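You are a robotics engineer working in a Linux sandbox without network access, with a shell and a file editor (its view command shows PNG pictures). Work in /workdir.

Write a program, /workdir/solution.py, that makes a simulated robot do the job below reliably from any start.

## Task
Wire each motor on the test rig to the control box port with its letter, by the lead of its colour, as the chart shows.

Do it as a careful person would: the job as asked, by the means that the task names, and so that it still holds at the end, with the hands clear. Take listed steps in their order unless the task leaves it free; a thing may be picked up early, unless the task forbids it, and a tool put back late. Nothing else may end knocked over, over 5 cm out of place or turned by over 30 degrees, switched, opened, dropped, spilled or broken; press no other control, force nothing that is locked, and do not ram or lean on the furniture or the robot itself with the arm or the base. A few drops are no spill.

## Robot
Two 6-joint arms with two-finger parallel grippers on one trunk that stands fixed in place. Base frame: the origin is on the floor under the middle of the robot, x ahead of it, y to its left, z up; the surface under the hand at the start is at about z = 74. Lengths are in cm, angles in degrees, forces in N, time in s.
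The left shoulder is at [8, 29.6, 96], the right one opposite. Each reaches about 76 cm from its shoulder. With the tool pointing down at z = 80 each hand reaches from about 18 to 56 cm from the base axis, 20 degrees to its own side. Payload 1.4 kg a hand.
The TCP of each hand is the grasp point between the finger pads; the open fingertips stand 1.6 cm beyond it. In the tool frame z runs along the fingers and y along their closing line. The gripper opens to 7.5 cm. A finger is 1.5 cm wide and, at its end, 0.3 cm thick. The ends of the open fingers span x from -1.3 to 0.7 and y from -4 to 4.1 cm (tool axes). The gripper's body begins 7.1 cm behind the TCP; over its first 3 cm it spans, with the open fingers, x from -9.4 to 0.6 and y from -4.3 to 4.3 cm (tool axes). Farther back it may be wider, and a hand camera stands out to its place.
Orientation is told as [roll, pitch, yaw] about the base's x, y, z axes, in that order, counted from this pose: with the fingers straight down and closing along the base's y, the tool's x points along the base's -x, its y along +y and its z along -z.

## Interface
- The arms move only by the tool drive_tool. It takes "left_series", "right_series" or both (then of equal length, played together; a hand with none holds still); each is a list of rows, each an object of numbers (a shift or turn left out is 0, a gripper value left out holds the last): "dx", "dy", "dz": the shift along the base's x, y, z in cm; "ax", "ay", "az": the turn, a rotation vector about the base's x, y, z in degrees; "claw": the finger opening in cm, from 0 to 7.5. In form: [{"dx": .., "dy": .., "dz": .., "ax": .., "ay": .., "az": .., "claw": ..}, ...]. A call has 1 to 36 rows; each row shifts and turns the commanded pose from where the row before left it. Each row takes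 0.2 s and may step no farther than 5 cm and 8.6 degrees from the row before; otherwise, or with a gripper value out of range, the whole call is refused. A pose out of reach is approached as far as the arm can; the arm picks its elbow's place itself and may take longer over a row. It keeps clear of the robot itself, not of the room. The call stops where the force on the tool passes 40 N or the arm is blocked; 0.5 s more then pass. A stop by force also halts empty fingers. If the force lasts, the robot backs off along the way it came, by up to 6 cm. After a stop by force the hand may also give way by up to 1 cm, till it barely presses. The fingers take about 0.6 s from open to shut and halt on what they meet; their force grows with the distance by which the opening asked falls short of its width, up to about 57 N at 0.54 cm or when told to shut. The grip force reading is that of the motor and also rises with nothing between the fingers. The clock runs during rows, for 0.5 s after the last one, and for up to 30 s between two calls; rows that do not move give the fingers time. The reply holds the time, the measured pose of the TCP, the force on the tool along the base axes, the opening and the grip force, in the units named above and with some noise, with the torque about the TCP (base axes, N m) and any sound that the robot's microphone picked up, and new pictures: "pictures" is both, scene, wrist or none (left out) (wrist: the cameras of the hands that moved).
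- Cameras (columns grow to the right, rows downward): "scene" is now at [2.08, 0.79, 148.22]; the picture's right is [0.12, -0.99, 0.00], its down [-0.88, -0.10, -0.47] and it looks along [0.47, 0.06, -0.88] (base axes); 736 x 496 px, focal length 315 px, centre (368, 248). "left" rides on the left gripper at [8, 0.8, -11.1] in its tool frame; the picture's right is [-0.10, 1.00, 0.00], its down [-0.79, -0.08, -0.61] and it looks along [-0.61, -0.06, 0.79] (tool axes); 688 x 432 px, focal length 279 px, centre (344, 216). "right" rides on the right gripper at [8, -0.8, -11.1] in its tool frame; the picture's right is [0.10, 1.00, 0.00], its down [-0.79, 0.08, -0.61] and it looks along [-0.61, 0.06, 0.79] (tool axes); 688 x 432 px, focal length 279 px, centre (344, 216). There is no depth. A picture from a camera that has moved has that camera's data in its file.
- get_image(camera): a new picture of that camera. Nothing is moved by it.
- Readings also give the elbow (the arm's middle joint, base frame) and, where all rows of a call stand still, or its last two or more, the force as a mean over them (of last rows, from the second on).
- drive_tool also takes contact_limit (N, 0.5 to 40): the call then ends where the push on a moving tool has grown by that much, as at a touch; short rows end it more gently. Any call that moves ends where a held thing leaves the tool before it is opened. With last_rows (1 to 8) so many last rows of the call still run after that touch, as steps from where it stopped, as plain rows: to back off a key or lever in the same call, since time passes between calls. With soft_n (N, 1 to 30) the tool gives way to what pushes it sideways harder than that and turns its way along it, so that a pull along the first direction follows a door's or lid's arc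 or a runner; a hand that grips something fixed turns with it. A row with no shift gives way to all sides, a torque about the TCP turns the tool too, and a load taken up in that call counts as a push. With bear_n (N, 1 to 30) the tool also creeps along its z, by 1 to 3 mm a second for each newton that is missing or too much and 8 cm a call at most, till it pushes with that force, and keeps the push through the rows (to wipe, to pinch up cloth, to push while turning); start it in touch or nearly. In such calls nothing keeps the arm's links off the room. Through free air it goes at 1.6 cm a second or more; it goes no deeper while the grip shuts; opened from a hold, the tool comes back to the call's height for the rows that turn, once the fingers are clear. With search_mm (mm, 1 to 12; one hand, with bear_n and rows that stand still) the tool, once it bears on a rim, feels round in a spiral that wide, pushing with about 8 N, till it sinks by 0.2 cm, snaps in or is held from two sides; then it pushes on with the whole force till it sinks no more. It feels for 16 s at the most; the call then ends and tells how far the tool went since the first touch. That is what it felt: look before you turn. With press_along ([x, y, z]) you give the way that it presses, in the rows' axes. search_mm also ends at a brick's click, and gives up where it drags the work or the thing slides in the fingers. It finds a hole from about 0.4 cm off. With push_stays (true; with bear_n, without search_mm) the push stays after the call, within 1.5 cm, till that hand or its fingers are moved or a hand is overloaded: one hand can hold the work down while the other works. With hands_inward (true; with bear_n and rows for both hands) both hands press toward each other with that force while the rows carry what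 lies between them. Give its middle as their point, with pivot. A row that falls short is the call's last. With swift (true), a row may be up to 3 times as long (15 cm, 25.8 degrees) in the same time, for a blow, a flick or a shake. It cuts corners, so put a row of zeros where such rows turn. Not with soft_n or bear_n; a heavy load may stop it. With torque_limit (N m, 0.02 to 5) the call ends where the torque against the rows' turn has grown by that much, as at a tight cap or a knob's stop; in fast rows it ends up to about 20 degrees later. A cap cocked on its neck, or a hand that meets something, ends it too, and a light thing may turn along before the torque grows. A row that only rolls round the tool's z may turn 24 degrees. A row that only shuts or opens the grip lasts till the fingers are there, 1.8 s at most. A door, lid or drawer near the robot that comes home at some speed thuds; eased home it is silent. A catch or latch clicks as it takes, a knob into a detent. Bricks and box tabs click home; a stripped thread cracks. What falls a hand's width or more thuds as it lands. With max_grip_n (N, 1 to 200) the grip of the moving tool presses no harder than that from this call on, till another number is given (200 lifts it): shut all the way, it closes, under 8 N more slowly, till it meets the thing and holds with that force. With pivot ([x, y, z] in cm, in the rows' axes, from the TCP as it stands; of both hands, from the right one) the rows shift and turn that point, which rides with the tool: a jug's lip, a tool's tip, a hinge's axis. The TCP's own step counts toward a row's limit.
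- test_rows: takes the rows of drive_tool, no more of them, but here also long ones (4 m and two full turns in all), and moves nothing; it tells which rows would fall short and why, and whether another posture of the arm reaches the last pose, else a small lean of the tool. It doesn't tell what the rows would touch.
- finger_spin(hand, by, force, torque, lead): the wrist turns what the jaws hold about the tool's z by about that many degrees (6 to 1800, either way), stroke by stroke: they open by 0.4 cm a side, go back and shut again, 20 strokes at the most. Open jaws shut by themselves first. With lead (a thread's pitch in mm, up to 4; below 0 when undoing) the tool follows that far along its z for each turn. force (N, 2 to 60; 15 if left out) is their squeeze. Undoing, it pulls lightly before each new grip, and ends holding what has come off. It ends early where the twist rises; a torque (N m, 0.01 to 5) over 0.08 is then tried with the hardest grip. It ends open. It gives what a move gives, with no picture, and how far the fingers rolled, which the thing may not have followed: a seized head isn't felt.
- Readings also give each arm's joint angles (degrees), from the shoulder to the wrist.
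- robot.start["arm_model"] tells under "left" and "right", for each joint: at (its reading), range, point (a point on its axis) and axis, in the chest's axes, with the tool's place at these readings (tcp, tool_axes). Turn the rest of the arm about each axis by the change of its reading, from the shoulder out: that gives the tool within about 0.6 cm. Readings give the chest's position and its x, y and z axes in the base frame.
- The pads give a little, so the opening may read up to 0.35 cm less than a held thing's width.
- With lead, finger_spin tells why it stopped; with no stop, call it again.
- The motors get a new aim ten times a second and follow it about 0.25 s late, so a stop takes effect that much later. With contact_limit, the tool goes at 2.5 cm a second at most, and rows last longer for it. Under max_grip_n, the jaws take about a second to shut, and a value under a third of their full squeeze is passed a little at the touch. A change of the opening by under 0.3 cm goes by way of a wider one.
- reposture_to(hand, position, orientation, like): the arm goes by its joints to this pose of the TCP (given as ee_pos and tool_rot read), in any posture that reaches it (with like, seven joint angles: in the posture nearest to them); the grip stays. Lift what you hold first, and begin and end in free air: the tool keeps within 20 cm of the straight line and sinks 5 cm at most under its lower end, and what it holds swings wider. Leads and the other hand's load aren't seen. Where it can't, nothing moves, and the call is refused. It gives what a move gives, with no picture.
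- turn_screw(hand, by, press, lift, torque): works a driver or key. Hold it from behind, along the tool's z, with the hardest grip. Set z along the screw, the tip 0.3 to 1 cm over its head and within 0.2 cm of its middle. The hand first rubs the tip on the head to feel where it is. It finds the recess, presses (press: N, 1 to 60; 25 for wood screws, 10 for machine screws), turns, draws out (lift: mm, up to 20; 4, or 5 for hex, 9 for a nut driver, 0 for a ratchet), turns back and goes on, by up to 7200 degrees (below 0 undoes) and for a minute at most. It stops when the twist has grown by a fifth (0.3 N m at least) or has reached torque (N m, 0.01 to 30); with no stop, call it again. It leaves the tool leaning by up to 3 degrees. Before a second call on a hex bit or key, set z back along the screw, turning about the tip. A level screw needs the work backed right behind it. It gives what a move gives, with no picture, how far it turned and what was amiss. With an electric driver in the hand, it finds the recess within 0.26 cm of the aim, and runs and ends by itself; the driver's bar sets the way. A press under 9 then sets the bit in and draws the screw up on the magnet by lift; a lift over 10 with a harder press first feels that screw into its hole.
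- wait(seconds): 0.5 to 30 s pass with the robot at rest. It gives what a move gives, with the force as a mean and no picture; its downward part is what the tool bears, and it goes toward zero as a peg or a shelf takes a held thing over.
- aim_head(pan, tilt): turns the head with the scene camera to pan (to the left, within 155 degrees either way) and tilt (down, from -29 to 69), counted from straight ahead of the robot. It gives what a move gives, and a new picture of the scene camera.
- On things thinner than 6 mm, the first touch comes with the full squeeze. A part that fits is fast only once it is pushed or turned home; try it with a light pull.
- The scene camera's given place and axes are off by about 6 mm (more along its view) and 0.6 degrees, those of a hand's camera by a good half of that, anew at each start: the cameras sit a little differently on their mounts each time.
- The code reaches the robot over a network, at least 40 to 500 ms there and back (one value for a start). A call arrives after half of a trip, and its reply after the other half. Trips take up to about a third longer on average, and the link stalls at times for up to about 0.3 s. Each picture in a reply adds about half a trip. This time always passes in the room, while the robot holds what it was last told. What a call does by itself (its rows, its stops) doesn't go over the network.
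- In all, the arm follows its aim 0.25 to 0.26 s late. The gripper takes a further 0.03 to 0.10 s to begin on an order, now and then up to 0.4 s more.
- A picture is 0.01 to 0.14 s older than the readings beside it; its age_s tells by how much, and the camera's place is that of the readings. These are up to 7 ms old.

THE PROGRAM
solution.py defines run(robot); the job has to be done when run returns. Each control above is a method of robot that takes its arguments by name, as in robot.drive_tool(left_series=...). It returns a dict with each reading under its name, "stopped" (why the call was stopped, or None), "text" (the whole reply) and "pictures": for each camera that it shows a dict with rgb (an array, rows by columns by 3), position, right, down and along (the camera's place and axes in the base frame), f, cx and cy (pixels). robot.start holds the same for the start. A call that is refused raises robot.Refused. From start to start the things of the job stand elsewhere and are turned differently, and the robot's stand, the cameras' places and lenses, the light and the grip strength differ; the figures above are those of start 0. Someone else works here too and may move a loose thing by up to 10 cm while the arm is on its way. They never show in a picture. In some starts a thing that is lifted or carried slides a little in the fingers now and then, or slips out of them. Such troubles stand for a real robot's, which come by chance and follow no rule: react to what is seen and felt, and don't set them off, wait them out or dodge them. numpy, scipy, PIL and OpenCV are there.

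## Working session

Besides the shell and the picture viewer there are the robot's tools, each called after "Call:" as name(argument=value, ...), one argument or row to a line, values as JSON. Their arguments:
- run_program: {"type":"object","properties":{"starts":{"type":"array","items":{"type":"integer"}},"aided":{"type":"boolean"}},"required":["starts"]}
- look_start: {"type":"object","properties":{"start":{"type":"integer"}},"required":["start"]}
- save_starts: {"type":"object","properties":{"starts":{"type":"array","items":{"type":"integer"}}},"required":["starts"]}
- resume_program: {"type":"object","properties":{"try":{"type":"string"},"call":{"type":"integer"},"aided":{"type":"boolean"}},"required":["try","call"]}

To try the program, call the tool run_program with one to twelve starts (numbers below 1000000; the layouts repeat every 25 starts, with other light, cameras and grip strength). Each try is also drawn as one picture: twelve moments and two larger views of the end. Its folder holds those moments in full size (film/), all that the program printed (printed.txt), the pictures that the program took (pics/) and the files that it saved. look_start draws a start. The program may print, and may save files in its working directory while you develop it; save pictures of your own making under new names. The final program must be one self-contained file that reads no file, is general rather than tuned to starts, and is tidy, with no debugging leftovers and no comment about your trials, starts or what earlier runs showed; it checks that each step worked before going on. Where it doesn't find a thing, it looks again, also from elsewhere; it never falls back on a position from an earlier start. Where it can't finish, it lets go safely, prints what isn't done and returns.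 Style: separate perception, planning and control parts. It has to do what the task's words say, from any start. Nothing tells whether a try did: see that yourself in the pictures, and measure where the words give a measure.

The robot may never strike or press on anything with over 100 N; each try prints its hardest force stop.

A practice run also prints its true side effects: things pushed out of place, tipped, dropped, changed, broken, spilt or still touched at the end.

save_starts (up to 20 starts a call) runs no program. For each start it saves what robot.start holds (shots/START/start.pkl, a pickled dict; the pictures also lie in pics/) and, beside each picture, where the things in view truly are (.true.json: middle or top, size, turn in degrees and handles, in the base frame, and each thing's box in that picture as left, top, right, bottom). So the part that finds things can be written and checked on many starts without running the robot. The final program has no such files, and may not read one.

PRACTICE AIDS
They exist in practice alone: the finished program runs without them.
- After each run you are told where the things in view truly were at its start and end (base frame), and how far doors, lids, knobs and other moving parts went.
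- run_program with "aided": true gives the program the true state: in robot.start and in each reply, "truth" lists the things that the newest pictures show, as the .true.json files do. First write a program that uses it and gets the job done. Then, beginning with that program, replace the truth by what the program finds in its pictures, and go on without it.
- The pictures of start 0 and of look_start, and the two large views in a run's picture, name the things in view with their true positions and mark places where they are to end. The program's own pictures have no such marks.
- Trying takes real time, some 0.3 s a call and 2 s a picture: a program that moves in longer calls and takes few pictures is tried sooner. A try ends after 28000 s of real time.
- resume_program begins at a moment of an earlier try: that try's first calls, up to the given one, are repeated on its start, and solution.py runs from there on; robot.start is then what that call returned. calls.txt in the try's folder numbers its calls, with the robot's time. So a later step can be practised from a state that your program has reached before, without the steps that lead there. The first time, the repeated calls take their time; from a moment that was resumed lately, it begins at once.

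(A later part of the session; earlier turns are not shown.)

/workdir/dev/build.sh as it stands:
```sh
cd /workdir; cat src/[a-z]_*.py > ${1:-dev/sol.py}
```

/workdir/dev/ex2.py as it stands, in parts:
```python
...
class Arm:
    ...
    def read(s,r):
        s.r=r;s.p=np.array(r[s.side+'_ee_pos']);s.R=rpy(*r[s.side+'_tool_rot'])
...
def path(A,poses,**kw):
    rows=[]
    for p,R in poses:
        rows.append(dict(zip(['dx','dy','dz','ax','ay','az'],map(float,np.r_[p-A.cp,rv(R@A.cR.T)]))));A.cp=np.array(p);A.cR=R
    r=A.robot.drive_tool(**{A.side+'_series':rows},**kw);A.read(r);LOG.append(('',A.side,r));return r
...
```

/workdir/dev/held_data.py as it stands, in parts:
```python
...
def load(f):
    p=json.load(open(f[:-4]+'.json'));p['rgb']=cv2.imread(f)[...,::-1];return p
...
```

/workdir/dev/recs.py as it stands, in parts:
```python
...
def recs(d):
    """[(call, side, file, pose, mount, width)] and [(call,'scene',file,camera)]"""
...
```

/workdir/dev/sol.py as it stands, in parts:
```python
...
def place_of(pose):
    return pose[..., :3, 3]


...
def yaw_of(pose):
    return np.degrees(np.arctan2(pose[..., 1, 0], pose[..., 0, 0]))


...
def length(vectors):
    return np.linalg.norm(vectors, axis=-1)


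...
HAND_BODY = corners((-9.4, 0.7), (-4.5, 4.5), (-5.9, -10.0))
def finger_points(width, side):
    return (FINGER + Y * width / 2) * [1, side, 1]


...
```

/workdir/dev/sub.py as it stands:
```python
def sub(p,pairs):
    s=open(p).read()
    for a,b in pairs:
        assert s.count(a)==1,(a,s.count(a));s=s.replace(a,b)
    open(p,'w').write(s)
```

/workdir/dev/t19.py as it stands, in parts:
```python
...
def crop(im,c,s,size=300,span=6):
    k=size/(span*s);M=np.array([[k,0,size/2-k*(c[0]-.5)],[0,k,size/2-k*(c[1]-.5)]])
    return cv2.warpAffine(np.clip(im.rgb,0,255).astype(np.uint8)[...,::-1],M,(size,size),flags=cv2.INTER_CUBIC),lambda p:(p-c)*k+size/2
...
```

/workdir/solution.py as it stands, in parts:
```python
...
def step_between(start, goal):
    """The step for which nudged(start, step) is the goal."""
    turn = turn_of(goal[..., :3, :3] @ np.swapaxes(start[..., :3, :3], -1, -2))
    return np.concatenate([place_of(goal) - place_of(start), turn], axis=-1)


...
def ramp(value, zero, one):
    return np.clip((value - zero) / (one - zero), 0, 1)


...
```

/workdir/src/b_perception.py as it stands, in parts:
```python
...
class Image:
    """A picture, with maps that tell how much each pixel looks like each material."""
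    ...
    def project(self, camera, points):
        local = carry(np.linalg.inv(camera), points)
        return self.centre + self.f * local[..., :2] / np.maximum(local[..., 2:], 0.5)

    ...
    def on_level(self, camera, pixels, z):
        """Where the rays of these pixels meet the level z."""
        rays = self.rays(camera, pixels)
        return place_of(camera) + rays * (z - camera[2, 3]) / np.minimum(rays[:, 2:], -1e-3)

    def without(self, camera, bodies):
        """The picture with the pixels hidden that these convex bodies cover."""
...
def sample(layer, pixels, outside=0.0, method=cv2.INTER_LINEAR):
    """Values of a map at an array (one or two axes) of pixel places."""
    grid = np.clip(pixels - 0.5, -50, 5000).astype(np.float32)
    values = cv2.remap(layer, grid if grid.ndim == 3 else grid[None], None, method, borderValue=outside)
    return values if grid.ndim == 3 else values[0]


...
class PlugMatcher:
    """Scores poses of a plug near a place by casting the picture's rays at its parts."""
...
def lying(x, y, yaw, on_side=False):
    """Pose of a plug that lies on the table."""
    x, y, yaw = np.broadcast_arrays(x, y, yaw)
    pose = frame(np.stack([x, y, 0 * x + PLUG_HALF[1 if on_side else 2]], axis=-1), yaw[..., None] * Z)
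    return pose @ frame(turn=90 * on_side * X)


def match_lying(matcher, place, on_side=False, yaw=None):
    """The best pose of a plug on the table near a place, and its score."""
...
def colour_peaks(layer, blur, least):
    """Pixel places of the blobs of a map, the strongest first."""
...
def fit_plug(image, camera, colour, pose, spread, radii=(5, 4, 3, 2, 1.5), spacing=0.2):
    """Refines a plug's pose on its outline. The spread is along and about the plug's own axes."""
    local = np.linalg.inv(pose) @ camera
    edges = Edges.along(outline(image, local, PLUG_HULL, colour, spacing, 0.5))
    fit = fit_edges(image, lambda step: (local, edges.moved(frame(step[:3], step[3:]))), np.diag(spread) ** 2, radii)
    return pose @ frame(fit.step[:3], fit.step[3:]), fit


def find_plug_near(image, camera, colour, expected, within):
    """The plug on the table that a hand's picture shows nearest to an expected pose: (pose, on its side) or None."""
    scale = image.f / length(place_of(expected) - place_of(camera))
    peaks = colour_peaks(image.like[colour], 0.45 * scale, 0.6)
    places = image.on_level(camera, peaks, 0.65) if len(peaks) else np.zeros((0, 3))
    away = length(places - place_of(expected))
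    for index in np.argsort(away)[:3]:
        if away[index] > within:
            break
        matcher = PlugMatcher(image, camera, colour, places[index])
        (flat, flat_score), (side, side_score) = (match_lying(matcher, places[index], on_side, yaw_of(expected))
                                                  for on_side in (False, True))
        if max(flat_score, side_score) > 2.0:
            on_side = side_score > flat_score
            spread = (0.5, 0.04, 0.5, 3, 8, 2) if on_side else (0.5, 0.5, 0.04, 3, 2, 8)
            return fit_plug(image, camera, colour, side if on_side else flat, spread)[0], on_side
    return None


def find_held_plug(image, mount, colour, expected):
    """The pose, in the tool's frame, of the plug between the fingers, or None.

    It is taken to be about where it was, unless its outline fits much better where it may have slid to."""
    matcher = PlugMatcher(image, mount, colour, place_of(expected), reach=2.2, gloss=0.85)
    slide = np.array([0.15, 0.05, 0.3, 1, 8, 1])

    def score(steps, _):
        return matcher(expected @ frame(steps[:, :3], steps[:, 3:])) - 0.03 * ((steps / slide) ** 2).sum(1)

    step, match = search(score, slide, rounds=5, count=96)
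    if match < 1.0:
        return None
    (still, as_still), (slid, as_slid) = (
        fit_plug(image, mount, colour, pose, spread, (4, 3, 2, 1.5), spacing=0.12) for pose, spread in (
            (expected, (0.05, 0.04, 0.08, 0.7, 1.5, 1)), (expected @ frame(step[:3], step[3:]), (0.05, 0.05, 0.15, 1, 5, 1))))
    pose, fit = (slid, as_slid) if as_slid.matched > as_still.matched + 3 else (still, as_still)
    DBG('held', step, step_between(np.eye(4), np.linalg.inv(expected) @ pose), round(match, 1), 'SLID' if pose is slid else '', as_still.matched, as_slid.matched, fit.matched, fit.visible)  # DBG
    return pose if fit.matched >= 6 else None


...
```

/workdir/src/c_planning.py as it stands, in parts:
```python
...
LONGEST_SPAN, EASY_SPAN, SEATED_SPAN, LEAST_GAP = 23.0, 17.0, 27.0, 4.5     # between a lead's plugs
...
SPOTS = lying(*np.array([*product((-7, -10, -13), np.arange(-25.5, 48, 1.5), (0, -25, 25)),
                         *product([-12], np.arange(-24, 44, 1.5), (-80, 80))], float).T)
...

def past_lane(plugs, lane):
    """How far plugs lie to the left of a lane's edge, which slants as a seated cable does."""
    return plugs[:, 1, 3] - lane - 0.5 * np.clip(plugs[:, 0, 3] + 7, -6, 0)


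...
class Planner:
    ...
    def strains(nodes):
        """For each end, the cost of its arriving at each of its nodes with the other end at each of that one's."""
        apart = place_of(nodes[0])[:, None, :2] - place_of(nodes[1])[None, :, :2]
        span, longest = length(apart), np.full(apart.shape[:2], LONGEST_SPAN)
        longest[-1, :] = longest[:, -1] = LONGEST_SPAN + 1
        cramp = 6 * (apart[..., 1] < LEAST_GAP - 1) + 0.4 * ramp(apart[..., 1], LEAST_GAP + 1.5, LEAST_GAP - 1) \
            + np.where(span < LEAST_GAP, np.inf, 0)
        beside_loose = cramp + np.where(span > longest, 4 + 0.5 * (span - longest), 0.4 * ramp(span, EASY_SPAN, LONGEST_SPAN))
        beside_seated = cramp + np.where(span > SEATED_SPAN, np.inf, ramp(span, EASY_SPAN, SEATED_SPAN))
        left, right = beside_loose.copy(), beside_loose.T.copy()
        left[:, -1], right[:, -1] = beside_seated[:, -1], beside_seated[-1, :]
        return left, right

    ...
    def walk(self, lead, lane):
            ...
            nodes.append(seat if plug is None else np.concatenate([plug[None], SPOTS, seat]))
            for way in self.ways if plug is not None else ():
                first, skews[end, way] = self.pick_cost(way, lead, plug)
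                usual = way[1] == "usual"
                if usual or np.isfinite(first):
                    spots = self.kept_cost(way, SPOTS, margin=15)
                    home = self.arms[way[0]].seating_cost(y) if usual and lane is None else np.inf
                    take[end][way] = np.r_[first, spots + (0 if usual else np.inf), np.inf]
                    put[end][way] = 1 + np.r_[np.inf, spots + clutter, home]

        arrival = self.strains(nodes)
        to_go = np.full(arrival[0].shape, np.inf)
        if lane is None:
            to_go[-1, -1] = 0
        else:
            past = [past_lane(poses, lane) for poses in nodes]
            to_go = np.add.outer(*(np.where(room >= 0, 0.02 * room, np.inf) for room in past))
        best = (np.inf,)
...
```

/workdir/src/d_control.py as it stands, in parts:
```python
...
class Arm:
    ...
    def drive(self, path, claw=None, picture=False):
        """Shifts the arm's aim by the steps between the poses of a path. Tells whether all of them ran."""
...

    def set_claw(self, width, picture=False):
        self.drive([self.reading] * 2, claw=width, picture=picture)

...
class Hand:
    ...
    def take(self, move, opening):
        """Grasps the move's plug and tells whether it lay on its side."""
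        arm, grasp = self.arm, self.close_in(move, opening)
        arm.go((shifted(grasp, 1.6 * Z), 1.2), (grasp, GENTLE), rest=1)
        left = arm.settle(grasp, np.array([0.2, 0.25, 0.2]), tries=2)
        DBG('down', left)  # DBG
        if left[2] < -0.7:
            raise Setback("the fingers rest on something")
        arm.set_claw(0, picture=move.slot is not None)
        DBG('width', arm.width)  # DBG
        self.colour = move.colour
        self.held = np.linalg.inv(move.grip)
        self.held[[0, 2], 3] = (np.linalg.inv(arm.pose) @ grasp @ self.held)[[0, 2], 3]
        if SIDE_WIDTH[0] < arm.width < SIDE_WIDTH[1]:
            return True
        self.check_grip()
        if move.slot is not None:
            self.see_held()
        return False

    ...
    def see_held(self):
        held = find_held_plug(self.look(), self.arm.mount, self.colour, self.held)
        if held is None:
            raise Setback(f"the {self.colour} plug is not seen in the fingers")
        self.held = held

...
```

View /workdir/v/a.png

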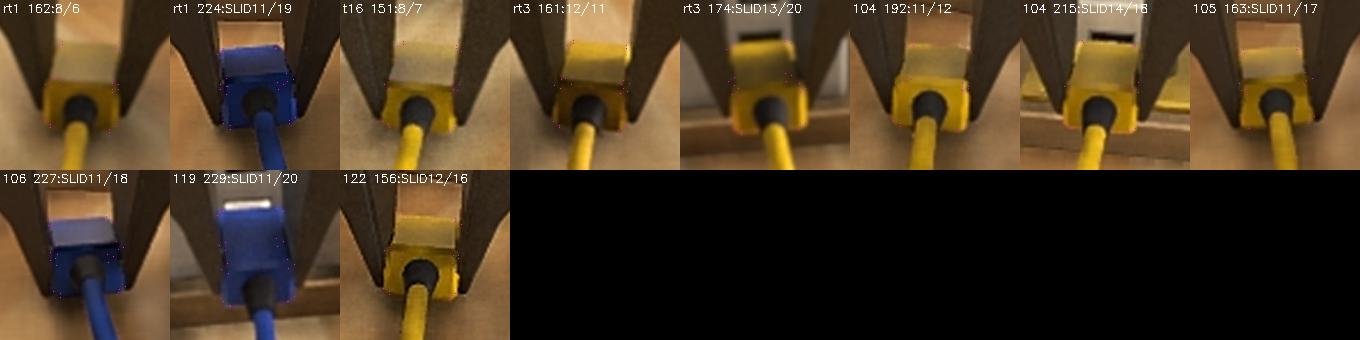

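```bash
cd /workdir/dev && cat > t21.py <<'E'
from t19 import *
d,call,colour=sys.argv[1],int(sys.argv[2]),sys.argv[3];exp=lying(*map(float,sys.argv[4:7]))
r=[r for r in recs(d) if r[0]==call and r[1]!='scene'][0]
im=Image(load(r[2])).without(r[4],[finger_points(r[5]+.12,s) for s in(1,-1)]+[HAND_BODY]);cam=r[3]@r[4]
s=im.f/length(place_of(cam)-place_of(exp));c=im.project(cam,[place_of(exp)])[0]
a,_=crop(im,c,s,300,9)
peaks=colour_peaks(im.like[colour],.45*s,.3);print(im.on_level(cam,peaks,.65)[:4],sample(cv2.GaussianBlur(im.like[colour],(0,0),.45*s),peaks)[:4])
for p in im.on_level(cam,peaks,.65)[:3]:
    for g in(0,.5,.85):
        m=PlugMatcher(im,cam,colour,p,gloss=g);print(g,[(place_of(q).round(1),round(yaw_of(q)),round(float(sc),1)) for q,sc in (match_lying(m,p,o,yaw_of(exp)) for o in(False,True))])
im.rgb=np.dstack([im.like[colour]*255]*3);b,_=crop(im,c,s,300,9)
cv2.imwrite('../v/a.png',np.hstack([a[::-1,::-1],b[::-1,::-1]]))
E
python t21.py ../runs/019_start106 37 yellow -10 19 13 | sed 's/array//g; s/  */ /g'
```

```text
[[ -9.77 13.47 0.65]
 [ -19.17 12.81 0.65]
 [12247.72 -8508.28 536.16]
 [ -19.77 17.89 0.65]] [0.93 0.72 0.65 0.64]
0 [(([-9.9, 13.5, 0.6]), 4, 6.0), (([-10.3, 13.6, 0.8]), 6, 5.2)]
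0.5 [(([-9.9, 13.5, 0.6]), 4, 6.0), (([-10.3, 13.6, 0.8]), 6, 5.2)]
0.85 [(([-9.9, 13.4, 0.6]), 4, 6.1), (([-10.3, 13.6, 0.8]), 6, 5.3)]
0 [(([-20.3, 13. , 0.6]), -26, -0.5), (([-20.3, 13. , 0.8]), -16, -0.6)]
0.5 [(([-20.3, 13. , 0.6]), -36, 0.1), (([-20.3, 13. , 0.8]), -16, -0.6)]
0.85 [(([-18.8, 13. , 0.6]), -25, 0.8), (([-20.5, 13. , 0.8]), -8, -0.6)]
0 [(([12247.7, -8508.3, 0.6]), 10, 0.0), (([12247.7, -8508.3, 0.8]), 10, 0.0)]
0.5 [(([12247.7, -8508.3, 0.6]), 10, 0.0), (([12247.7, -8508.3, 0.8]), 10, 0.0)]
0.85 [(([12247.7, -8508.3, 0.6]), 10, 0.0), (([12247.7, -8508.3, 0.8]), 10, 0.0)]
```

View /workdir/v/a.png

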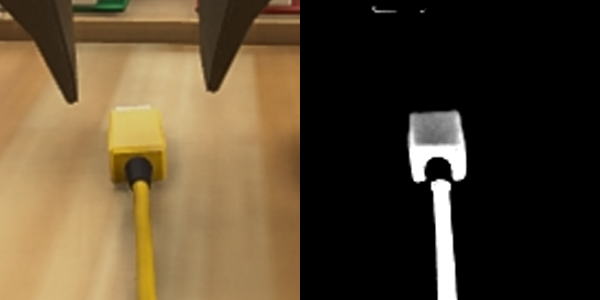

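```bash
cd /workdir && python - <<'E'
import sys;sys.path.insert(0,'dev')
from sub import sub
s=open('src/b_perception.py').read()
a=s.index('def find_plug_near');b=s.index('def find_held_plug')
s=s[:a]+'''def find_plug_near(image, camera, colour, expected, within):
    """The plug on the table that a hand's picture shows near an expected pose: (pose, on its side) or None."""
    scale = image.f / length(place_of(expected) - place_of(camera))
    peaks = colour_peaks(image.like[colour], 0.45 * scale, 0.35)
    places = image.on_level(camera, peaks, 0.65) if len(peaks) else np.zeros((0, 3))
    matches = []
    for place in places[length(places - place_of(expected)) < within][:3]:
        matcher = PlugMatcher(image, camera, colour, place, gloss=0.5)
        for on_side in (False, True):
            pose, score = match_lying(matcher, place, on_side, yaw_of(expected))
            if score > 2.0:
                matches.append((score - length(place - place_of(expected)), pose, on_side))
    if not matches:
        return None
    _, pose, on_side = max(matches, key=lambda match: match[0])
    spread = (0.5, 0.04, 0.5, 3, 8, 2) if on_side else (0.5, 0.5, 0.04, 3, 2, 8)
    return fit_plug(image, camera, colour, pose, spread)[0], on_side


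'''+s[b:]
open('src/b_perception.py','w').write(s)
sub('src/d_control.py',[
('arm.set_claw(0, picture=move.slot is not None)','arm.set_claw(0)'),
('''        if move.slot is not None:
            self.see_held()
''',''),
('''    def set_claw(self, width, picture=False):
        self.drive([self.reading] * 2, claw=width, picture=picture)''','''    def set_claw(self, width):
        self.drive([self.reading] * 2, claw=width)'''),
])
sub('src/c_planning.py',[
('''        beside_loose = cramp + np.where(span > longest, 4 + 0.5 * (span - longest), 0.4 * ramp(span, EASY_SPAN, LONGEST_SPAN))
''','''        beside_loose = cramp + 0.4 * ramp(span, EASY_SPAN, LONGEST_SPAN) + 1.5 * np.maximum(span - longest, 0)
'''),
('''                    put[end][way] = 1 + np.r_[np.inf, spots + clutter, home]
''','''                    put[end][way] = 1 + np.r_[np.inf, np.where(much_alike(SPOTS, plug), np.inf, spots + clutter), home]
'''),
('''def past_lane(''','''def much_alike(plugs, plug):
    change = step_between(plugs, plug)
    return (length(change[:, :3]) < 2.5) & (length(change[:, 3:]) < 45)


def past_lane('''),
])
E
sh dev/build.sh && cd dev && cat > t22.py <<'E'
from t19 import *
import re
num=lambda l:[float(x) for x in re.findall(r'-?\d+\.\d*(?:e-?\d+)?',l)]
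E=[];sol.DBG=lambda *a:None
for d in sys.argv[1:]:
    R={r[0]:r for r in recs(d) if r[1]!='scene'}
    for l in open(d+'/log.txt'):
        k=l.split()[0]
        if k=='MOVE': col=l.split()[1];exp=lying(*num(l)[:2],float(l.split(']')[1].split()[0]))
        if k=='look': call=int(l.split()[-1])
        if k=='plug' or 'not where' in l:
            r=R[call];im=Image(load(r[2])).without(r[4],[finger_points(r[5]+.12,s) for s in(1,-1)]+[HAND_BODY])
            f=find_plug_near(im,r[3]@r[4],col,exp,3.)
            if f is None or k!='plug': print(d,call,col,f and place_of(f[0]));continue
            old=lying(*num(l)[:2],float(l.split(']')[1].split()[0]));e=step_between(old,f[0]);E.append(e)
            if length(e[:2])>.25 or abs(e[5])>6 or f[1]: print(d,call,col,e,f[1])
            exp=old
print(len(E),np.mean(E,0),np.std(E,0))
E
python t22.py ../runs/017* ../runs/019* | sed 's/  */ /g'; cd ..; sh dev/build.sh solution.py
```

```text
../runs/019_start106 37 yellow [-9.78 19.41 0.62]
330 [ 0. 0. 0.01 0.05 0.18 -0. ] [0.01 0. 0.01 0.95 1.02 0.36]
```

Call:
run_program(
  starts=[107,110,111,112,113,114,115,117,120,121,123,124],
)

```text
start 107: the program ran to its end; ended at 598 s after 251 calls; force stops 0; side effects: none; picture: runs/020_start107/film.png
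truly, at the start (base frame, cm): blue motor lead middle [34.3, 13.0, 74.3]; blue plug middle [45.9, 14.2, 74.6], turned -99.0 degrees; blue plug middle [45.0, 8.2, 74.6], turned -99.0 degrees; yellow motor lead middle [33.8, -4.4, 74.4]; yellow plug middle [44.9, -0.8, 74.6], turned -87.0 degrees; yellow plug middle [45.2, -6.9, 74.6], turned -88.0 degrees; green motor lead middle [29.8, -9.2, 74.4]; green plug middle [40.8, -13.2, 74.6], turned -122.0 degrees; green plug middle [37.4, -18.0, 74.6], turned -126.0 degrees; red motor lead middle [33.0, -23.6, 74.3]; red plug middle [44.7, -23.4, 74.6], turned -104.0 degrees; red plug middle [43.2, -29.2, 74.6], turned -104.0 degrees
truly, at the end (base frame, cm): blue motor lead middle [41.2, -25.1, 76.2]; blue plug middle [51.2, -14.2, 77.4], turned -89.0 degrees; blue plug middle [51.2, -36.0, 77.5], turned -90.0 degrees; yellow motor lead middle [40.1, -23.4, 75.6]; yellow plug middle [51.2, -18.6, 77.4], turned -90.0 degrees; yellow plug middle [51.2, -27.5, 77.4], turned -90.0 degrees; green motor lead middle [41.3, 1.0, 75.7]; green plug middle [51.2, 12.0, 77.4], turned -89.0 degrees; green plug middle [51.2, -9.8, 77.4], turned -90.0 degrees; red motor lead middle [40.1, -1.1, 75.8]; red plug middle [51.2, 3.5, 77.4], turned -90.0 degrees; red plug middle [51.2, -5.4, 77.4], turned -90.0 degrees
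All four motors are wired.

start 110: the program ran to its end; ended at 649 s after 268 calls; force stops 0; side effects: none; picture: runs/020_start110/film.png
truly, at the start (base frame, cm): blue motor lead middle [25.0, 11.6, 74.3]; blue plug middle [36.2, 14.8, 74.6], turned -89.0 degrees; blue plug middle [36.3, 8.8, 74.6], turned -89.0 degrees; yellow motor lead middle [28.4, -3.8, 74.3]; yellow plug middle [40.0, -2.1, 74.6], turned -96.0 degrees; yellow plug middle [39.3, -8.1, 74.6], turned -96.0 degrees; green motor lead middle [30.7, -17.1, 74.3]; green plug middle [42.2, -19.6, 74.6], turned -117.0 degrees; green plug middle [39.4, -24.9, 74.6], turned -117.0 degrees; red motor lead middle [31.2, -39.9, 74.3]; red plug middle [42.0, -35.3, 74.6], turned -82.0 degrees; red plug middle [42.8, -41.3, 74.6], turned -82.0 degrees; wiring chart middle [65.9, -12.4, 83.8], turned -88.0 degrees
truly, at the end (base frame, cm): blue motor lead middle [36.2, -25.1, 76.2]; blue plug middle [46.2, -14.2, 77.5], turned -90.0 degrees; blue plug middle [46.2, -36.0, 77.4], turned -90.0 degrees; yellow motor lead middle [35.1, -23.0, 75.7]; yellow plug middle [46.2, -18.6, 77.4], turned -90.0 degrees; yellow plug middle [46.2, -27.5, 77.4], turned -90.0 degrees; green motor lead middle [36.3, 1.2, 75.7]; green plug middle [46.2, 12.0, 77.4], turned -90.0 degrees; green plug middle [46.2, -9.8, 77.4], turned -90.0 degrees; red motor lead middle [35.1, -1.1, 75.8]; red plug middle [46.2, 3.5, 77.4], turned -90.0 degrees; red plug middle [46.2, -5.4, 77.4], turned -90.0 degrees
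All four motors are wired.

start 111: the program ran to its end; ended at 557 s after 235 calls; force stops 0; side effects: none; picture: runs/020_start111/film.png
truly, at the start (base frame, cm): blue motor lead middle [26.2, 15.2, 74.3]; blue plug middle [36.1, 21.5, 74.6], turned -71.0 degrees; blue plug middle [37.8, 15.9, 74.6], turned -74.0 degrees; yellow motor lead middle [26.8, 8.4, 74.4]; yellow plug middle [38.5, 10.2, 74.6], turned -93.0 degrees; yellow plug middle [37.5, 4.8, 74.6], turned -95.0 degrees; green motor lead middle [31.0, -1.8, 74.3]; green plug middle [42.0, -5.8, 74.6], turned -125.0 degrees; green plug middle [38.5, -10.7, 74.6], turned -125.0 degrees; red motor lead middle [26.0, -23.0, 74.3]; red plug middle [37.0, -19.1, 74.6], turned -86.0 degrees; red plug middle [37.4, -25.1, 74.6], turned -86.0 degrees
truly, at the end (base frame, cm): blue motor lead middle [36.2, -15.0, 76.1]; blue plug middle [46.2, -4.2, 77.4], turned -90.0 degrees; blue plug middle [46.2, -26.0, 77.4], turned -91.0 degrees; yellow motor lead middle [35.1, -13.1, 75.7]; yellow plug middle [46.2, -8.6, 77.4], turned -90.0 degrees; yellow plug middle [46.2, -17.5, 77.4], turned -90.0 degrees; green motor lead middle [36.3, 11.1, 75.7]; green plug middle [46.2, 22.0, 77.4], turned -89.0 degrees; green plug middle [46.2, 0.2, 77.4], turned -90.0 degrees; red motor lead middle [35.1, 8.8, 75.8]; red plug middle [46.2, 13.5, 77.4], turned -90.0 degrees; red plug middle [46.2, 4.6, 77.4], turned -90.0 degrees
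All four motors are wired.

start 112: the program ran to its end; ended at 744 s after 285 calls; force stops 0; side effects: none; picture: runs/020_start112/film.png
truly, at the start (base frame, cm): blue motor lead middle [35.4, 13.0, 74.4]; blue plug middle [43.5, 21.3, 74.6], turned -60.0 degrees; blue plug middle [46.7, 16.1, 74.6], turned -60.0 degrees; yellow motor lead middle [30.7, 6.7, 74.4]; yellow plug middle [42.4, 5.4, 74.6], turned -111.0 degrees; yellow plug middle [40.2, -0.1, 74.6], turned -112.0 degrees; green motor lead middle [32.6, -6.8, 74.3]; green plug middle [44.2, -7.6, 74.6], turned -109.0 degrees; green plug middle [42.3, -13.2, 74.6], turned -109.0 degrees; red motor lead middle [31.8, -30.0, 74.3]; red plug middle [41.4, -23.2, 74.6], turned -70.0 degrees; red plug middle [43.5, -28.8, 74.6], turned -70.0 degrees; wiring chart middle [72.0, -12.1, 83.8], turned -90.0 degrees
truly, at the end (base frame, cm): blue motor lead middle [41.2, -20.0, 76.1]; blue plug middle [51.2, -9.2, 77.4], turned -90.0 degrees; blue plug middle [51.2, -31.0, 77.4], turned -90.0 degrees; yellow motor lead middle [40.1, -18.5, 75.6]; yellow plug middle [51.2, -13.6, 77.4], turned -90.0 degrees; yellow plug middle [51.2, -22.5, 77.4], turned -90.0 degrees; green motor lead middle [41.3, 6.0, 75.7]; green plug middle [51.2, 17.0, 77.4], turned -90.0 degrees; green plug middle [51.2, -4.8, 77.4], turned -90.0 degrees; red motor lead middle [40.1, 4.0, 75.8]; red plug middle [51.2, 8.5, 77.4], turned -90.0 degrees; red plug middle [51.2, -0.4, 77.4], turned -90.0 degrees
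All four motors are wired.

start 113: the program ran to its end; ended at 625 s after 259 calls; force stops 0; side effects: none; picture: runs/020_start113/film.png
truly, at the start (base frame, cm): blue motor lead middle [25.9, 15.6, 74.3]; blue plug middle [37.5, 14.5, 74.6], turned -110.0 degrees; blue plug middle [35.5, 8.9, 74.6], turned -110.0 degrees; yellow motor lead middle [36.5, 0.5, 74.3]; yellow plug middle [47.5, 4.4, 74.6], turned -85.0 degrees; yellow plug middle [48.0, -1.6, 74.6], turned -85.0 degrees; green motor lead middle [35.0, -13.1, 74.3]; green plug middle [46.7, -13.6, 74.6], turned -107.0 degrees; green plug middle [44.9, -19.4, 74.6], turned -107.0 degrees; red motor lead middle [34.6, -30.0, 74.3]; red plug middle [45.1, -25.0, 74.6], turned -80.0 degrees; red plug middle [46.2, -30.9, 74.6], turned -80.0 degrees
truly, at the end (base frame, cm): blue motor lead middle [41.2, -20.0, 76.1]; blue plug middle [51.2, -9.2, 77.4], turned -90.0 degrees; blue plug middle [51.2, -31.0, 77.4], turned -90.0 degrees; yellow motor lead middle [40.1, -18.0, 75.7]; yellow plug middle [51.2, -13.6, 77.4], turned -90.0 degrees; yellow plug middle [51.2, -22.5, 77.4], turned -90.0 degrees; green motor lead middle [41.3, 6.1, 75.7]; green plug middle [51.2, 17.0, 77.4], turned -90.0 degrees; green plug middle [51.2, -4.8, 77.4], turned -90.0 degrees; red motor lead middle [40.1, 3.8, 75.8]; red plug middle [51.2, 8.5, 77.4], turned -89.0 degrees; red plug middle [51.2, -0.4, 77.4], turned -90.0 degrees
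All four motors are wired.

start 114: the program ran to its end; ended at 571 s after 251 calls; force stops 0; side effects: none; picture: runs/020_start114/film.png
truly, at the start (base frame, cm): blue motor lead middle [35.1, 21.6, 74.3]; blue plug middle [43.6, 29.7, 74.6], turned -61.0 degrees; blue plug middle [46.4, 24.4, 74.6], turned -62.0 degrees; yellow motor lead middle [29.2, 13.1, 74.3]; yellow plug middle [41.3, 12.1, 74.6], turned -103.0 degrees; yellow plug middle [39.1, 9.3, 74.6], turned -94.0 degrees; green motor lead middle [31.1, -5.7, 74.3]; green plug middle [42.4, -2.5, 74.6], turned -89.0 degrees; green plug middle [42.4, -8.5, 74.6], turned -89.0 degrees; red motor lead middle [28.3, -23.7, 74.3]; red plug middle [37.2, -16.1, 74.6], turned -64.0 degrees; red plug middle [39.8, -21.5, 74.6], turned -64.0 degrees
truly, at the end (base frame, cm): blue motor lead middle [41.2, -10.0, 76.1]; blue plug middle [51.2, 0.8, 77.4], turned -90.0 degrees; blue plug middle [51.2, -21.0, 77.4], turned -90.0 degrees; yellow motor lead middle [40.1, -8.1, 75.7]; yellow plug middle [51.2, -3.6, 77.4], turned -90.0 degrees; yellow plug middle [51.2, -12.5, 77.4], turned -90.0 degrees; green motor lead middle [41.3, 16.1, 75.7]; green plug middle [51.2, 27.0, 77.4], turned -90.0 degrees; green plug middle [51.2, 5.2, 77.4], turned -90.0 degrees; red motor lead middle [40.1, 14.0, 75.8]; red plug middle [51.2, 18.5, 77.4], turned -90.0 degrees; red plug middle [51.2, 9.6, 77.4], turned -90.0 degrees
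All four motors are wired.

start 115: the program ran to its end; ended at 1033 s after 429 calls; force stops 2, the hardest at 40 N; side effects: none; picture: runs/020_start115/film.png
truly, at the start (base frame, cm): blue motor lead middle [31.6, 21.7, 74.3]; blue plug middle [43.3, 25.5, 74.6], turned -83.0 degrees; blue plug middle [42.2, 20.8, 74.6], turned -77.0 degrees; yellow motor lead middle [31.4, 14.9, 74.4]; yellow plug middle [43.1, 14.5, 74.6], turned -104.0 degrees; yellow plug middle [41.4, 8.8, 74.6], turned -109.0 degrees; green motor lead middle [27.9, -2.7, 74.5]; green plug middle [38.8, 1.6, 74.6], turned -82.0 degrees; green plug middle [39.5, -4.3, 74.6], turned -83.0 degrees; red motor lead middle [26.4, -8.4, 74.3]; red plug middle [37.6, -11.9, 74.6], turned -120.0 degrees; red plug middle [34.2, -16.8, 74.6], turned -123.0 degrees
truly, at the end (base frame, cm): blue motor lead middle [38.5, -12.9, 76.4]; blue plug middle [45.5, -2.1, 75.3], turned -75.0 degrees; blue plug middle [51.2, -21.0, 77.4], turned -90.0 degrees; yellow motor lead middle [41.3, -6.2, 77.5]; yellow plug middle [51.2, -12.5, 77.4], turned 90.0 degrees; yellow plug middle [51.2, -3.6, 77.4], turned 91.0 degrees; green motor lead middle [41.4, 16.4, 75.4]; green plug middle [51.2, 27.0, 77.4], turned -90.0 degrees; green plug middle [51.1, 5.2, 77.2], turned -91.0 degrees; red motor lead middle [40.2, 13.6, 75.7]; red plug middle [51.2, 18.5, 77.4], turned -91.0 degrees; red plug middle [51.2, 9.7, 77.4], turned -92.0 degrees
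Trying anew: the blue plug is not where it was.
Trying anew: the blue plug is not where it was.
Trying anew: the blue plug has slid in the fingers.
Trying anew: the left arm fell short.
Trying anew: the blue plug is not where it was.
Trying anew: the blue plug is not where it was.
Trying anew: the blue plug is not where it was.
Trying anew: the blue plug is not where it was.
Trying anew: the blue plug is not where it was.
Trying anew: the blue plug is not where it was.
Trying anew: the blue plug has slid in the fingers.
Not done, as too many moves. Still to be plugged in: blue.

start 117: the program ran to its end; ended at 754 s after 327 calls; force stops 2, the hardest at 40 N; side effects: none; picture: runs/020_start117/film.png
truly, at the start (base frame, cm): blue motor lead middle [33.7, 29.0, 74.3]; blue plug middle [44.9, 25.8, 74.6], turned -121.0 degrees; blue plug middle [41.8, 20.6, 74.6], turned -121.0 degrees; yellow motor lead middle [35.7, 7.6, 74.3]; yellow plug middle [45.7, 10.7, 74.6], turned -73.0 degrees; yellow plug middle [47.4, 5.0, 74.6], turned -73.0 degrees; green motor lead middle [33.6, -5.3, 74.3]; green plug middle [41.4, 3.5, 74.6], turned -56.0 degrees; green plug middle [44.7, -1.5, 74.6], turned -56.0 degrees; red motor lead middle [30.4, -18.9, 74.3]; red plug middle [42.0, -18.4, 74.6], turned -102.0 degrees; red plug middle [40.8, -24.2, 74.6], turned -102.0 degrees
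truly, at the end (base frame, cm): blue motor lead middle [41.3, -10.1, 75.5]; blue plug middle [51.2, 0.8, 77.4], turned -89.0 degrees; blue plug middle [51.1, -21.0, 77.2], turned -90.0 degrees; yellow motor lead middle [45.8, -14.2, 75.9]; yellow plug middle [51.2, -3.6, 77.4], turned -89.0 degrees; yellow plug middle [51.1, -12.4, 77.4], turned -94.0 degrees; green motor lead middle [41.3, 16.0, 75.7]; green plug middle [51.2, 27.0, 77.4], turned -90.0 degrees; green plug middle [51.2, 5.2, 77.4], turned -90.0 degrees; red motor lead middle [40.1, 14.0, 75.8]; red plug middle [51.2, 18.5, 77.4], turned -90.0 degrees; red plug middle [51.2, 9.6, 77.4], turned -90.0 degrees
All four motors are wired.

start 120: the program ran to its end; ended at 711 s after 285 calls; force stops 0; side effects: none; picture: runs/020_start120/film.png
truly, at the start (base frame, cm): blue motor lead middle [29.2, 16.2, 74.3]; blue plug middle [40.5, 13.5, 74.6], turned -118.0 degrees; blue plug middle [37.7, 8.2, 74.6], turned -118.0 degrees; yellow motor lead middle [24.9, -4.9, 74.3]; yellow plug middle [33.9, 2.6, 74.6], turned -65.0 degrees; yellow plug middle [36.4, -2.8, 74.6], turned -65.0 degrees; green motor lead middle [24.7, -15.2, 74.3]; green plug middle [33.8, -7.8, 74.6], turned -66.0 degrees; green plug middle [36.2, -13.2, 74.6], turned -66.0 degrees; red motor lead middle [26.4, -28.9, 74.3]; red plug middle [35.4, -21.4, 74.6], turned -65.0 degrees; red plug middle [37.9, -26.9, 74.6], turned -65.0 degrees; wiring chart middle [68.1, -6.6, 83.8], turned -91.0 degrees
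truly, at the end (base frame, cm): blue motor lead middle [36.2, -20.0, 76.1]; blue plug middle [46.2, -9.2, 77.4], turned -90.0 degrees; blue plug middle [46.2, -31.0, 77.4], turned -90.0 degrees; yellow motor lead middle [35.1, -18.0, 75.7]; yellow plug middle [46.2, -13.6, 77.4], turned -90.0 degrees; yellow plug middle [46.2, -22.5, 77.4], turned -90.0 degrees; green motor lead middle [36.3, 6.1, 75.7]; green plug middle [46.2, 17.0, 77.4], turned -90.0 degrees; green plug middle [46.2, -4.8, 77.4], turned -90.0 degrees; red motor lead middle [35.1, 3.8, 75.8]; red plug middle [46.2, 8.5, 77.4], turned -90.0 degrees; red plug middle [46.2, -0.4, 77.4], turned -90.0 degrees
All four motors are wired.

start 121: the program ran to its end; ended at 527 s after 233 calls; force stops 0; side effects: none; picture: runs/020_start121/film.png
truly, at the start (base frame, cm): blue motor lead middle [30.4, 25.1, 74.3]; blue plug middle [42.1, 25.2, 74.6], turned -104.0 degrees; blue plug middle [40.6, 19.4, 74.6], turned -104.0 degrees; yellow motor lead middle [35.4, 11.2, 74.3]; yellow plug middle [46.3, 15.3, 74.6], turned -84.0 degrees; yellow plug middle [46.9, 9.4, 74.6], turned -84.0 degrees; green motor lead middle [32.9, -11.3, 74.3]; green plug middle [43.5, -6.4, 74.6], turned -80.0 degrees; green plug middle [44.5, -12.3, 74.6], turned -80.0 degrees; red motor lead middle [27.7, -25.0, 74.3]; red plug middle [37.5, -18.7, 74.6], turned -72.0 degrees; red plug middle [39.3, -24.4, 74.6], turned -72.0 degrees
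truly, at the end (base frame, cm): blue motor lead middle [41.2, -15.0, 76.2]; blue plug middle [51.2, -4.2, 77.4], turned -90.0 degrees; blue plug middle [51.2, -26.0, 77.4], turned -90.0 degrees; yellow motor lead middle [40.1, -13.2, 75.7]; yellow plug middle [51.2, -8.6, 77.4], turned -90.0 degrees; yellow plug middle [51.2, -17.5, 77.4], turned -90.0 degrees; green motor lead middle [41.3, 11.0, 75.7]; green plug middle [51.2, 22.0, 77.4], turned -90.0 degrees; green plug middle [51.2, 0.2, 77.4], turned -90.0 degrees; red motor lead middle [40.1, 8.9, 75.8]; red plug middle [51.2, 13.5, 77.4], turned -90.0 degrees; red plug middle [51.2, 4.6, 77.4], turned -90.0 degrees
All four motors are wired.

start 123: the program ran to its end; ended at 736 s after 285 calls; force stops 0; side effects: none; picture: runs/020_start123/film.png
truly, at the start (base frame, cm): blue motor lead middle [25.9, 13.0, 74.3]; blue plug middle [37.3, 10.7, 74.6], turned -116.0 degrees; blue plug middle [34.7, 5.3, 74.6], turned -116.0 degrees; yellow motor lead middle [33.5, -11.0, 74.3]; yellow plug middle [42.2, -3.3, 74.6], turned -67.0 degrees; yellow plug middle [45.1, -8.7, 74.6], turned -62.0 degrees; green motor lead middle [32.8, -13.6, 74.6]; green plug middle [45.0, -13.3, 74.6], turned -103.0 degrees; green plug middle [42.3, -19.4, 74.6], turned -100.0 degrees; red motor lead middle [30.5, -25.4, 74.3]; red plug middle [42.2, -24.8, 74.6], turned -102.0 degrees; red plug middle [40.9, -30.7, 74.6], turned -102.0 degrees
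truly, at the end (base frame, cm): blue motor lead middle [41.2, -25.0, 76.1]; blue plug middle [51.2, -14.2, 77.4], turned -90.0 degrees; blue plug middle [51.2, -36.0, 77.4], turned -90.0 degrees; yellow motor lead middle [40.1, -23.3, 75.7]; yellow plug middle [51.2, -18.6, 77.4], turned -91.0 degrees; yellow plug middle [51.2, -27.5, 77.4], turned -90.0 degrees; green motor lead middle [41.3, 1.0, 75.6]; green plug middle [51.2, 12.0, 77.4], turned -90.0 degrees; green plug middle [51.2, -9.8, 77.4], turned -90.0 degrees; red motor lead middle [40.1, -1.1, 75.8]; red plug middle [51.2, 3.5, 77.4], turned -90.0 degrees; red plug middle [51.2, -5.4, 77.4], turned -90.0 degrees
All four motors are wired.

start 124: the program ran to its end; ended at 801 s after 352 calls; force stops 0; side effects: none; picture: runs/020_start124/film.png
truly, at the start (base frame, cm): blue motor lead middle [28.1, 20.0, 74.3]; blue plug middle [39.5, 17.5, 74.6], turned -117.0 degrees; blue plug middle [36.7, 12.2, 74.6], turned -117.0 degrees; yellow motor lead middle [30.5, 9.0, 74.3]; yellow plug middle [41.8, 6.0, 74.6], turned -120.0 degrees; yellow plug middle [38.7, 0.8, 74.6], turned -120.0 degrees; green motor lead middle [31.1, -12.8, 74.3]; green plug middle [39.2, -4.5, 74.6], turned -59.0 degrees; green plug middle [42.3, -9.6, 74.6], turned -59.0 degrees; red motor lead middle [31.7, -28.3, 74.3]; red plug middle [43.0, -25.4, 74.6], turned -91.0 degrees; red plug middle [42.9, -31.4, 74.6], turned -91.0 degrees; wiring chart middle [68.2, -3.4, 83.8], turned -95.0 degrees
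truly, at the end (base frame, cm): blue motor lead middle [39.1, -15.6, 76.4]; blue plug middle [46.2, -4.2, 77.4], turned -90.0 degrees; blue plug middle [46.1, -26.0, 77.4], turned -92.0 degrees; yellow motor lead middle [35.2, -13.6, 75.6]; yellow plug middle [46.2, -8.6, 77.4], turned -90.0 degrees; yellow plug middle [46.2, -17.5, 77.4], turned -90.0 degrees; green motor lead middle [36.3, 11.2, 75.7]; green plug middle [46.2, 22.0, 77.4], turned -90.0 degrees; green plug middle [46.2, 0.2, 77.4], turned -90.0 degrees; red motor lead middle [35.1, 8.6, 75.5]; red plug middle [46.1, 13.5, 77.2], turned -89.0 degrees; red plug middle [46.2, 4.6, 77.4], turned -90.0 degrees
Trying anew: the fingers don't hold the blue plug.
Trying anew: the plug can't be tipped over here.
All four motors are wired.
```

```bash
cd /workdir && python dev/an.py runs/020* | cut -c1-330
```

```text
== 020_start107 26 moves; seat 0.06 0.04 0.07 0.06 0.02 0.06 0.05 0.07
   #22 yL (-8,5,0)>LIFT(17) .
   #230 bR (-13,-11,-43)>slot1 lag [-22.48 65.72 8.06 1.27 9.28 22.26] ["left hand out of reach, approached as far as the arm can: row 5 (row 5: the arm can't ta
== 020_start110 27 moves; seat 0.07 0.03 0.05 0.03 0.05 0.08 0.02 0.04
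   #109 rL (-6,11,-1)>slot0 | h-0.11,0.1,-2 T0.06,0.01,-0.11 P7:0.08,-0.05,-0.2 | h-0.1,0.06,1 T0.11,0.09,-0.09 P7:0.31,-0.07,0.03 P15:0.72,-0.13,0.04 SNAP
   #197 bL steep (-13,34,-2)>(-10,18,25) .
== 020_start111 24 moves; seat 0.08 0.03 0.02 0.01 0.04 0.02 0.01 0.03
   #43 gL (-9,-9,-33)>slot1 | h-0.11,-0.63,-8 T0.06,-0.03,0.0 P7:0.17,-0.15,0.0 | h-0.12,-0.62,-8 T0.04,0.09,0.03 P7:0.39,0.01,-0.01 P15:0.75,-0.12,0.04 SNAP
== 020_start112 28 moves; seat 0.09 0.04 0.01 0.04 0.01 0.05 0.06 0.05
   #8 bL (-9,28,29)>LIFT(45) .
   #18 bL (-7,45,0)>LIFT(47) .
   #28 yL (-11,18,-81)>(-7,30,0) onside
   #37 yL (-7,30,-3)>LIFT(21) .
   #163 yR (-7,11,18)>slot0 | h-0.11,0.13,6 T-0.04,-0.12,-0.28 P7:-0.0,-0.11,-0.19 | h-0.11,0.12,6 T0.07,-0.03,0.06 P7:0.31,-0.01,0.01 P15:0.68,0.19,0.1 SNAP
== 020_start113 27 moves; seat 0.12 0.12 0.03 0.05 0.04 0.03 0.03 0.01
== 020_start114 23 moves; seat 0.08 0.06 0.04 0.04 0.02 0.04 0.03 0.02
   #96 rL (-7,-7,-49)>slot1 | h-0.05,0.04,-3 T0.08,0.03,-0.29 P7:0.01,0.2,-0.29 | h-0.05,0.05,-2 T0.11,-0.05,0.1 P7:0.4,-0.12,0.09 P15:0.86,-0.05,0.04 SNAP
   #156 yR (-7,-14,-23)>slot1 | h-0.07,0.08,0 T-0.04,-0.06,-0.21 P7:-0.01,-0.11,-0.31 | h-0.07,0.08,0 T-0.01,0.01,0.05 P7:0.4,-0.01,0.05 P15:0.84,0.03,0.1 SNAP
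== 020_start115 43 moves; seat
   #36 gL (-13,-7,8)>LIFT(5) .
   #129 yL (-10,14,-21)>(-13,3,-25) stopped stopped in row 1 (left hand): the force on the tool passed i [-0.2, 0.8, 0.5] [-14.39 2.76 1.97] call 136
   #181 bR (-20,17,81)>LIFT(-7) .
   #192 bR (-10,-3,27)>LIFT(-19) .
   #215 bL (-8,-14,-7)>slot0 SETBACK the blue plug is not where it was call 216
   #219 bR (-8,-14,-8)>slot0 SETBACK the blue plug is not where it was call 220
   #223 bL (-8,-14,-7) sk-12>slot0 HEARD pop call 227 SETBACK the blue plug has slid in the fingers call 227 MISSING r11 g11 b01 y10(-2,-9,-95) call 236
   #236 bR (-1,-24,0)>LIFT(-25) . HEARD pop call 240 MISSING r11 g11 b00(-7,-25,1) y10(-2,-10,-99) call 250
   #250 yL (-1,-7,0)>LIFT(9) . lag [-2.61 0.2 0.24 2.32 4.29 -1.58] [] call 254 HEARD pop call 256 lag [3.77 -0.23 -0.01 -4.19 -5.99 2.77] [] call 256 HEARD thud call 257 stopped stopped in row 11 (left hand): the held thing left the tool; [0.2, -0.7, 1.6] [-13.71 -9.04 20.69] call 257 lag [-0.91 -0.17 23.24 0.44 -28.33 -0.21] [
   #275 bL (-11,-8,35)>slot0 SETBACK the blue plug is not where it was call 276
   #279 bR (-11,-8,35)>slot0 SETBACK the blue plug is not where it was call 280
   #283 bL (-11,-8,35) sk-12>slot0 SETBACK the blue plug is not where it was call 284
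   #287 bR (-11,-8,35) sk-12>slot0 SETBACK the blue plug is not where it was call 288
   #291 bR (-1,-24,0)>LIFT(-25) . HEARD pop call 295
   #314 bL (-12,-15,-10)>slot0 onside width 1.13
   #323 yR (-4,-12,4)>LIFT(3) .
   #334 yL (-8,-16,-40)>LIFT(13) .
   #352 yL (-14,21,44)>(-13,3,-25) stopped stopped in row 1 (left hand): the force on the tool passed i [0.3, 0.5, -0.3] [-14.04 3.95 1.97] call 359
   #361 yR (-11,-1,-6)>slot1 | h-0.17,0.05,-1 T0.12,0.02,-0.12 P7:-0.05,-0.05,-0.12 | h-0.17,0.05,-1 T0.09,-0.05,0.05 P7:0.39,0.03,0.09 P15:0.81,0.22,0.07 SNAP
   #396 bR (-21,-13,57)>slot0 SETBACK the blue plug is not where it was call 398
   #401 bL (-21,-13,54) sk-12>slot0 SETBACK the blue plug is not where it was call 403
   #406 bR (-21,-13,57) sk-12>slot0 SETBACK the blue plug has slid in the fingers call 424
== 020_start117 30 moves; seat 0.03 0.02 0.01 0.03 0.02 0.05 0.15 0.24 0.04 0.02 0.04 0.07 0.02 0.05 0.19 0.24 0.07 0.04 0.04 0.07 0.01 0.06 0.18 0.27
   #241 bR (-13,-9,-32)>slot1 | h0.0,0.04,1 T0.12,-0.13,-0.03 P7:0.18,-0.17,-0.07 | h0.01,0.09,0 T0.06,0.02,-0.08 P7:0.2,-0.17,0.01 | h0.05,0.37,0 T-0.54,-0.1,-0.38 P7:-0.52,-0.05,-0.48 | h0.05,0.36,1 T-0.2,-0.04,0.11 P7:0.18,-0.06,0.12 SNAP
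   #285 bR (-1,-24,0)>slot1 . stopped stopped in row 25 (right hand): the force on the tool passed [-1.7, -0.4, -0.1] [-2.36 -24.02 4.52] call 298 tug 0.010705218736898114 T0.81,-0.07,0.01 P7:0.82,-0.06,0.01 P15:0.84,-0.09,-0.01 P21:0.81,0.09,-0.02 P26:0.79,-0.05,0.02
   #303 bR (-1,-24,0)>slot1 . stopped stopped in row 24 (right hand): the force on the tool passed [-1.6, 0.5, -1.5] [-2.3 -24.17 4.57] call 316 tug 0.026420010382890657 T0.81,-0.08,0.01 P7:0.84,-0.11,0.02 P15:0.86,-0.08,-0.0 P21:0.86,-0.13,0.0 P26:0.84,-0.18,0.0
== 020_start120 31 moves; seat 0.12 0.02 0.06 0.03 0.05 0.05 0.05 0.04
== 020_start121 24 moves; seat 0.05 0.06 0.05 0.03 0.06 0.04 0.04 0.03
== 020_start123 26 moves; seat 0.05 0.07 0.01 0.01 0.06 0.14 0.05 0.1
   #22 yL (-10,9,23)>LIFT(25) .
   #166 yR (-8,11,21)>slot0 | h-0.07,-0.14,2 T0.32,0.02,0.12 P7:0.2,0.03,0.01 P15:0.13,0.07,0.06 | h-0.06,-0.12,3 T0.17,0.06,0.11 P7:0.09,0.01,0.01 | h-0.06,-0.1,3 T0.1,-0.03,-0.18 P7:0.76,0.15,-0.03 P15:1.19,0.22,0.02 SNAP
   #264 bR (-13,-12,-42)>slot1 lag [-22.46 65.5 7.96 1.11 8.35 24.4] ["left hand out of reach, approached as far as the arm can: row 5 (row 5: the arm can't take
== 020_start124 34 moves; seat 0.05 0.3 0.08 0.07 0.03 0.07 0.04 0.12 0.09 0.28 0.08 0.06 0.02 0.03 0.05 0.05 0.09 0.26 0.1 0.08 0.03 0.05 0.06 0.09
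   #223 bR (-6,17,16)>slot1 width 1.85 SETBACK the fingers don't hold the blue plug call 227
   #230 bR (-7,18,38) sk-12>slot1 width 1.12 SETBACK the plug can't be tipped over here call 234
   #237 bR (-8,18,52) sk12>slot1 onside width 1.12
   #244 bL (-8,18,59)>(-10,-12,0) width 1.12 lag [1.03 -0.47 1.65 -3.95 -1.52 0.85] [] call 250
   #251 bR (-8,18,62)>slot1 onside width 1.12 lag [0.89 -0.34 1.69 -3.48 0.19 -1.57] [] call 258
   #259 bL (-8,17,63) sk-12>(-10,-12,0) onside width 1.09 lag [0.8 -0.28 1.86 -3.85 -1.51 0.19] [] call 265
   #266 bR (-8,17,63) sk12>slot1 onside width 1.12 lag [0.65 -0.36 1.72 -2.73 0.28 -2.] [] call 273
   #274 bR (-9,17,69)>slot1 | h-0.43,-0.22,6 T0.1,-0.05,-0.14 P7:0.31,0.05,0.03 P15:0.51,0.14,0.61 | h-0.44,-0.21,6 T-0.03,-0.05,-0.16 P7:0.12,0.07,0.05 P15:0.4,0.12,0.4 | h-0.44,-0.19,5 T0.02,-0.07,-0.25 P7:0.79,0.08,-0.04 P15:0.94,0.12,-0.02 P21:1.24,0.2,0.02 SNAP
   #309 rL (-1,16,0)>slot0 . stopped stopped in row 25 (left hand): the arm was blocked; the comm [-1.0, 1.2, -0.4] [-2.19 15.57 4.73] call 322 tug 0.07180954167049691 T0.81,0.04,0.0 P7:0.83,0.04,-0.01 P15:0.81,-0.01,0.03 P21:0.81,-0.04,0.04 P26:0.82,0.09,0.05
   #327 rL (-1,16,0)>slot0 . stopped stopped in row 26 (left hand): the arm was blocked; the comm [0.2, 0.9, -0.1] [-2.3 15.54 4.52] call 341 tug 0.07368941317237843 T0.81,-0.0,0.0 P7:0.81,-0.03,-0.0 P15:0.82,-0.03,-0.0 P21:0.83,-0.05,0.0 P26:0.85,0.05,0.04
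```

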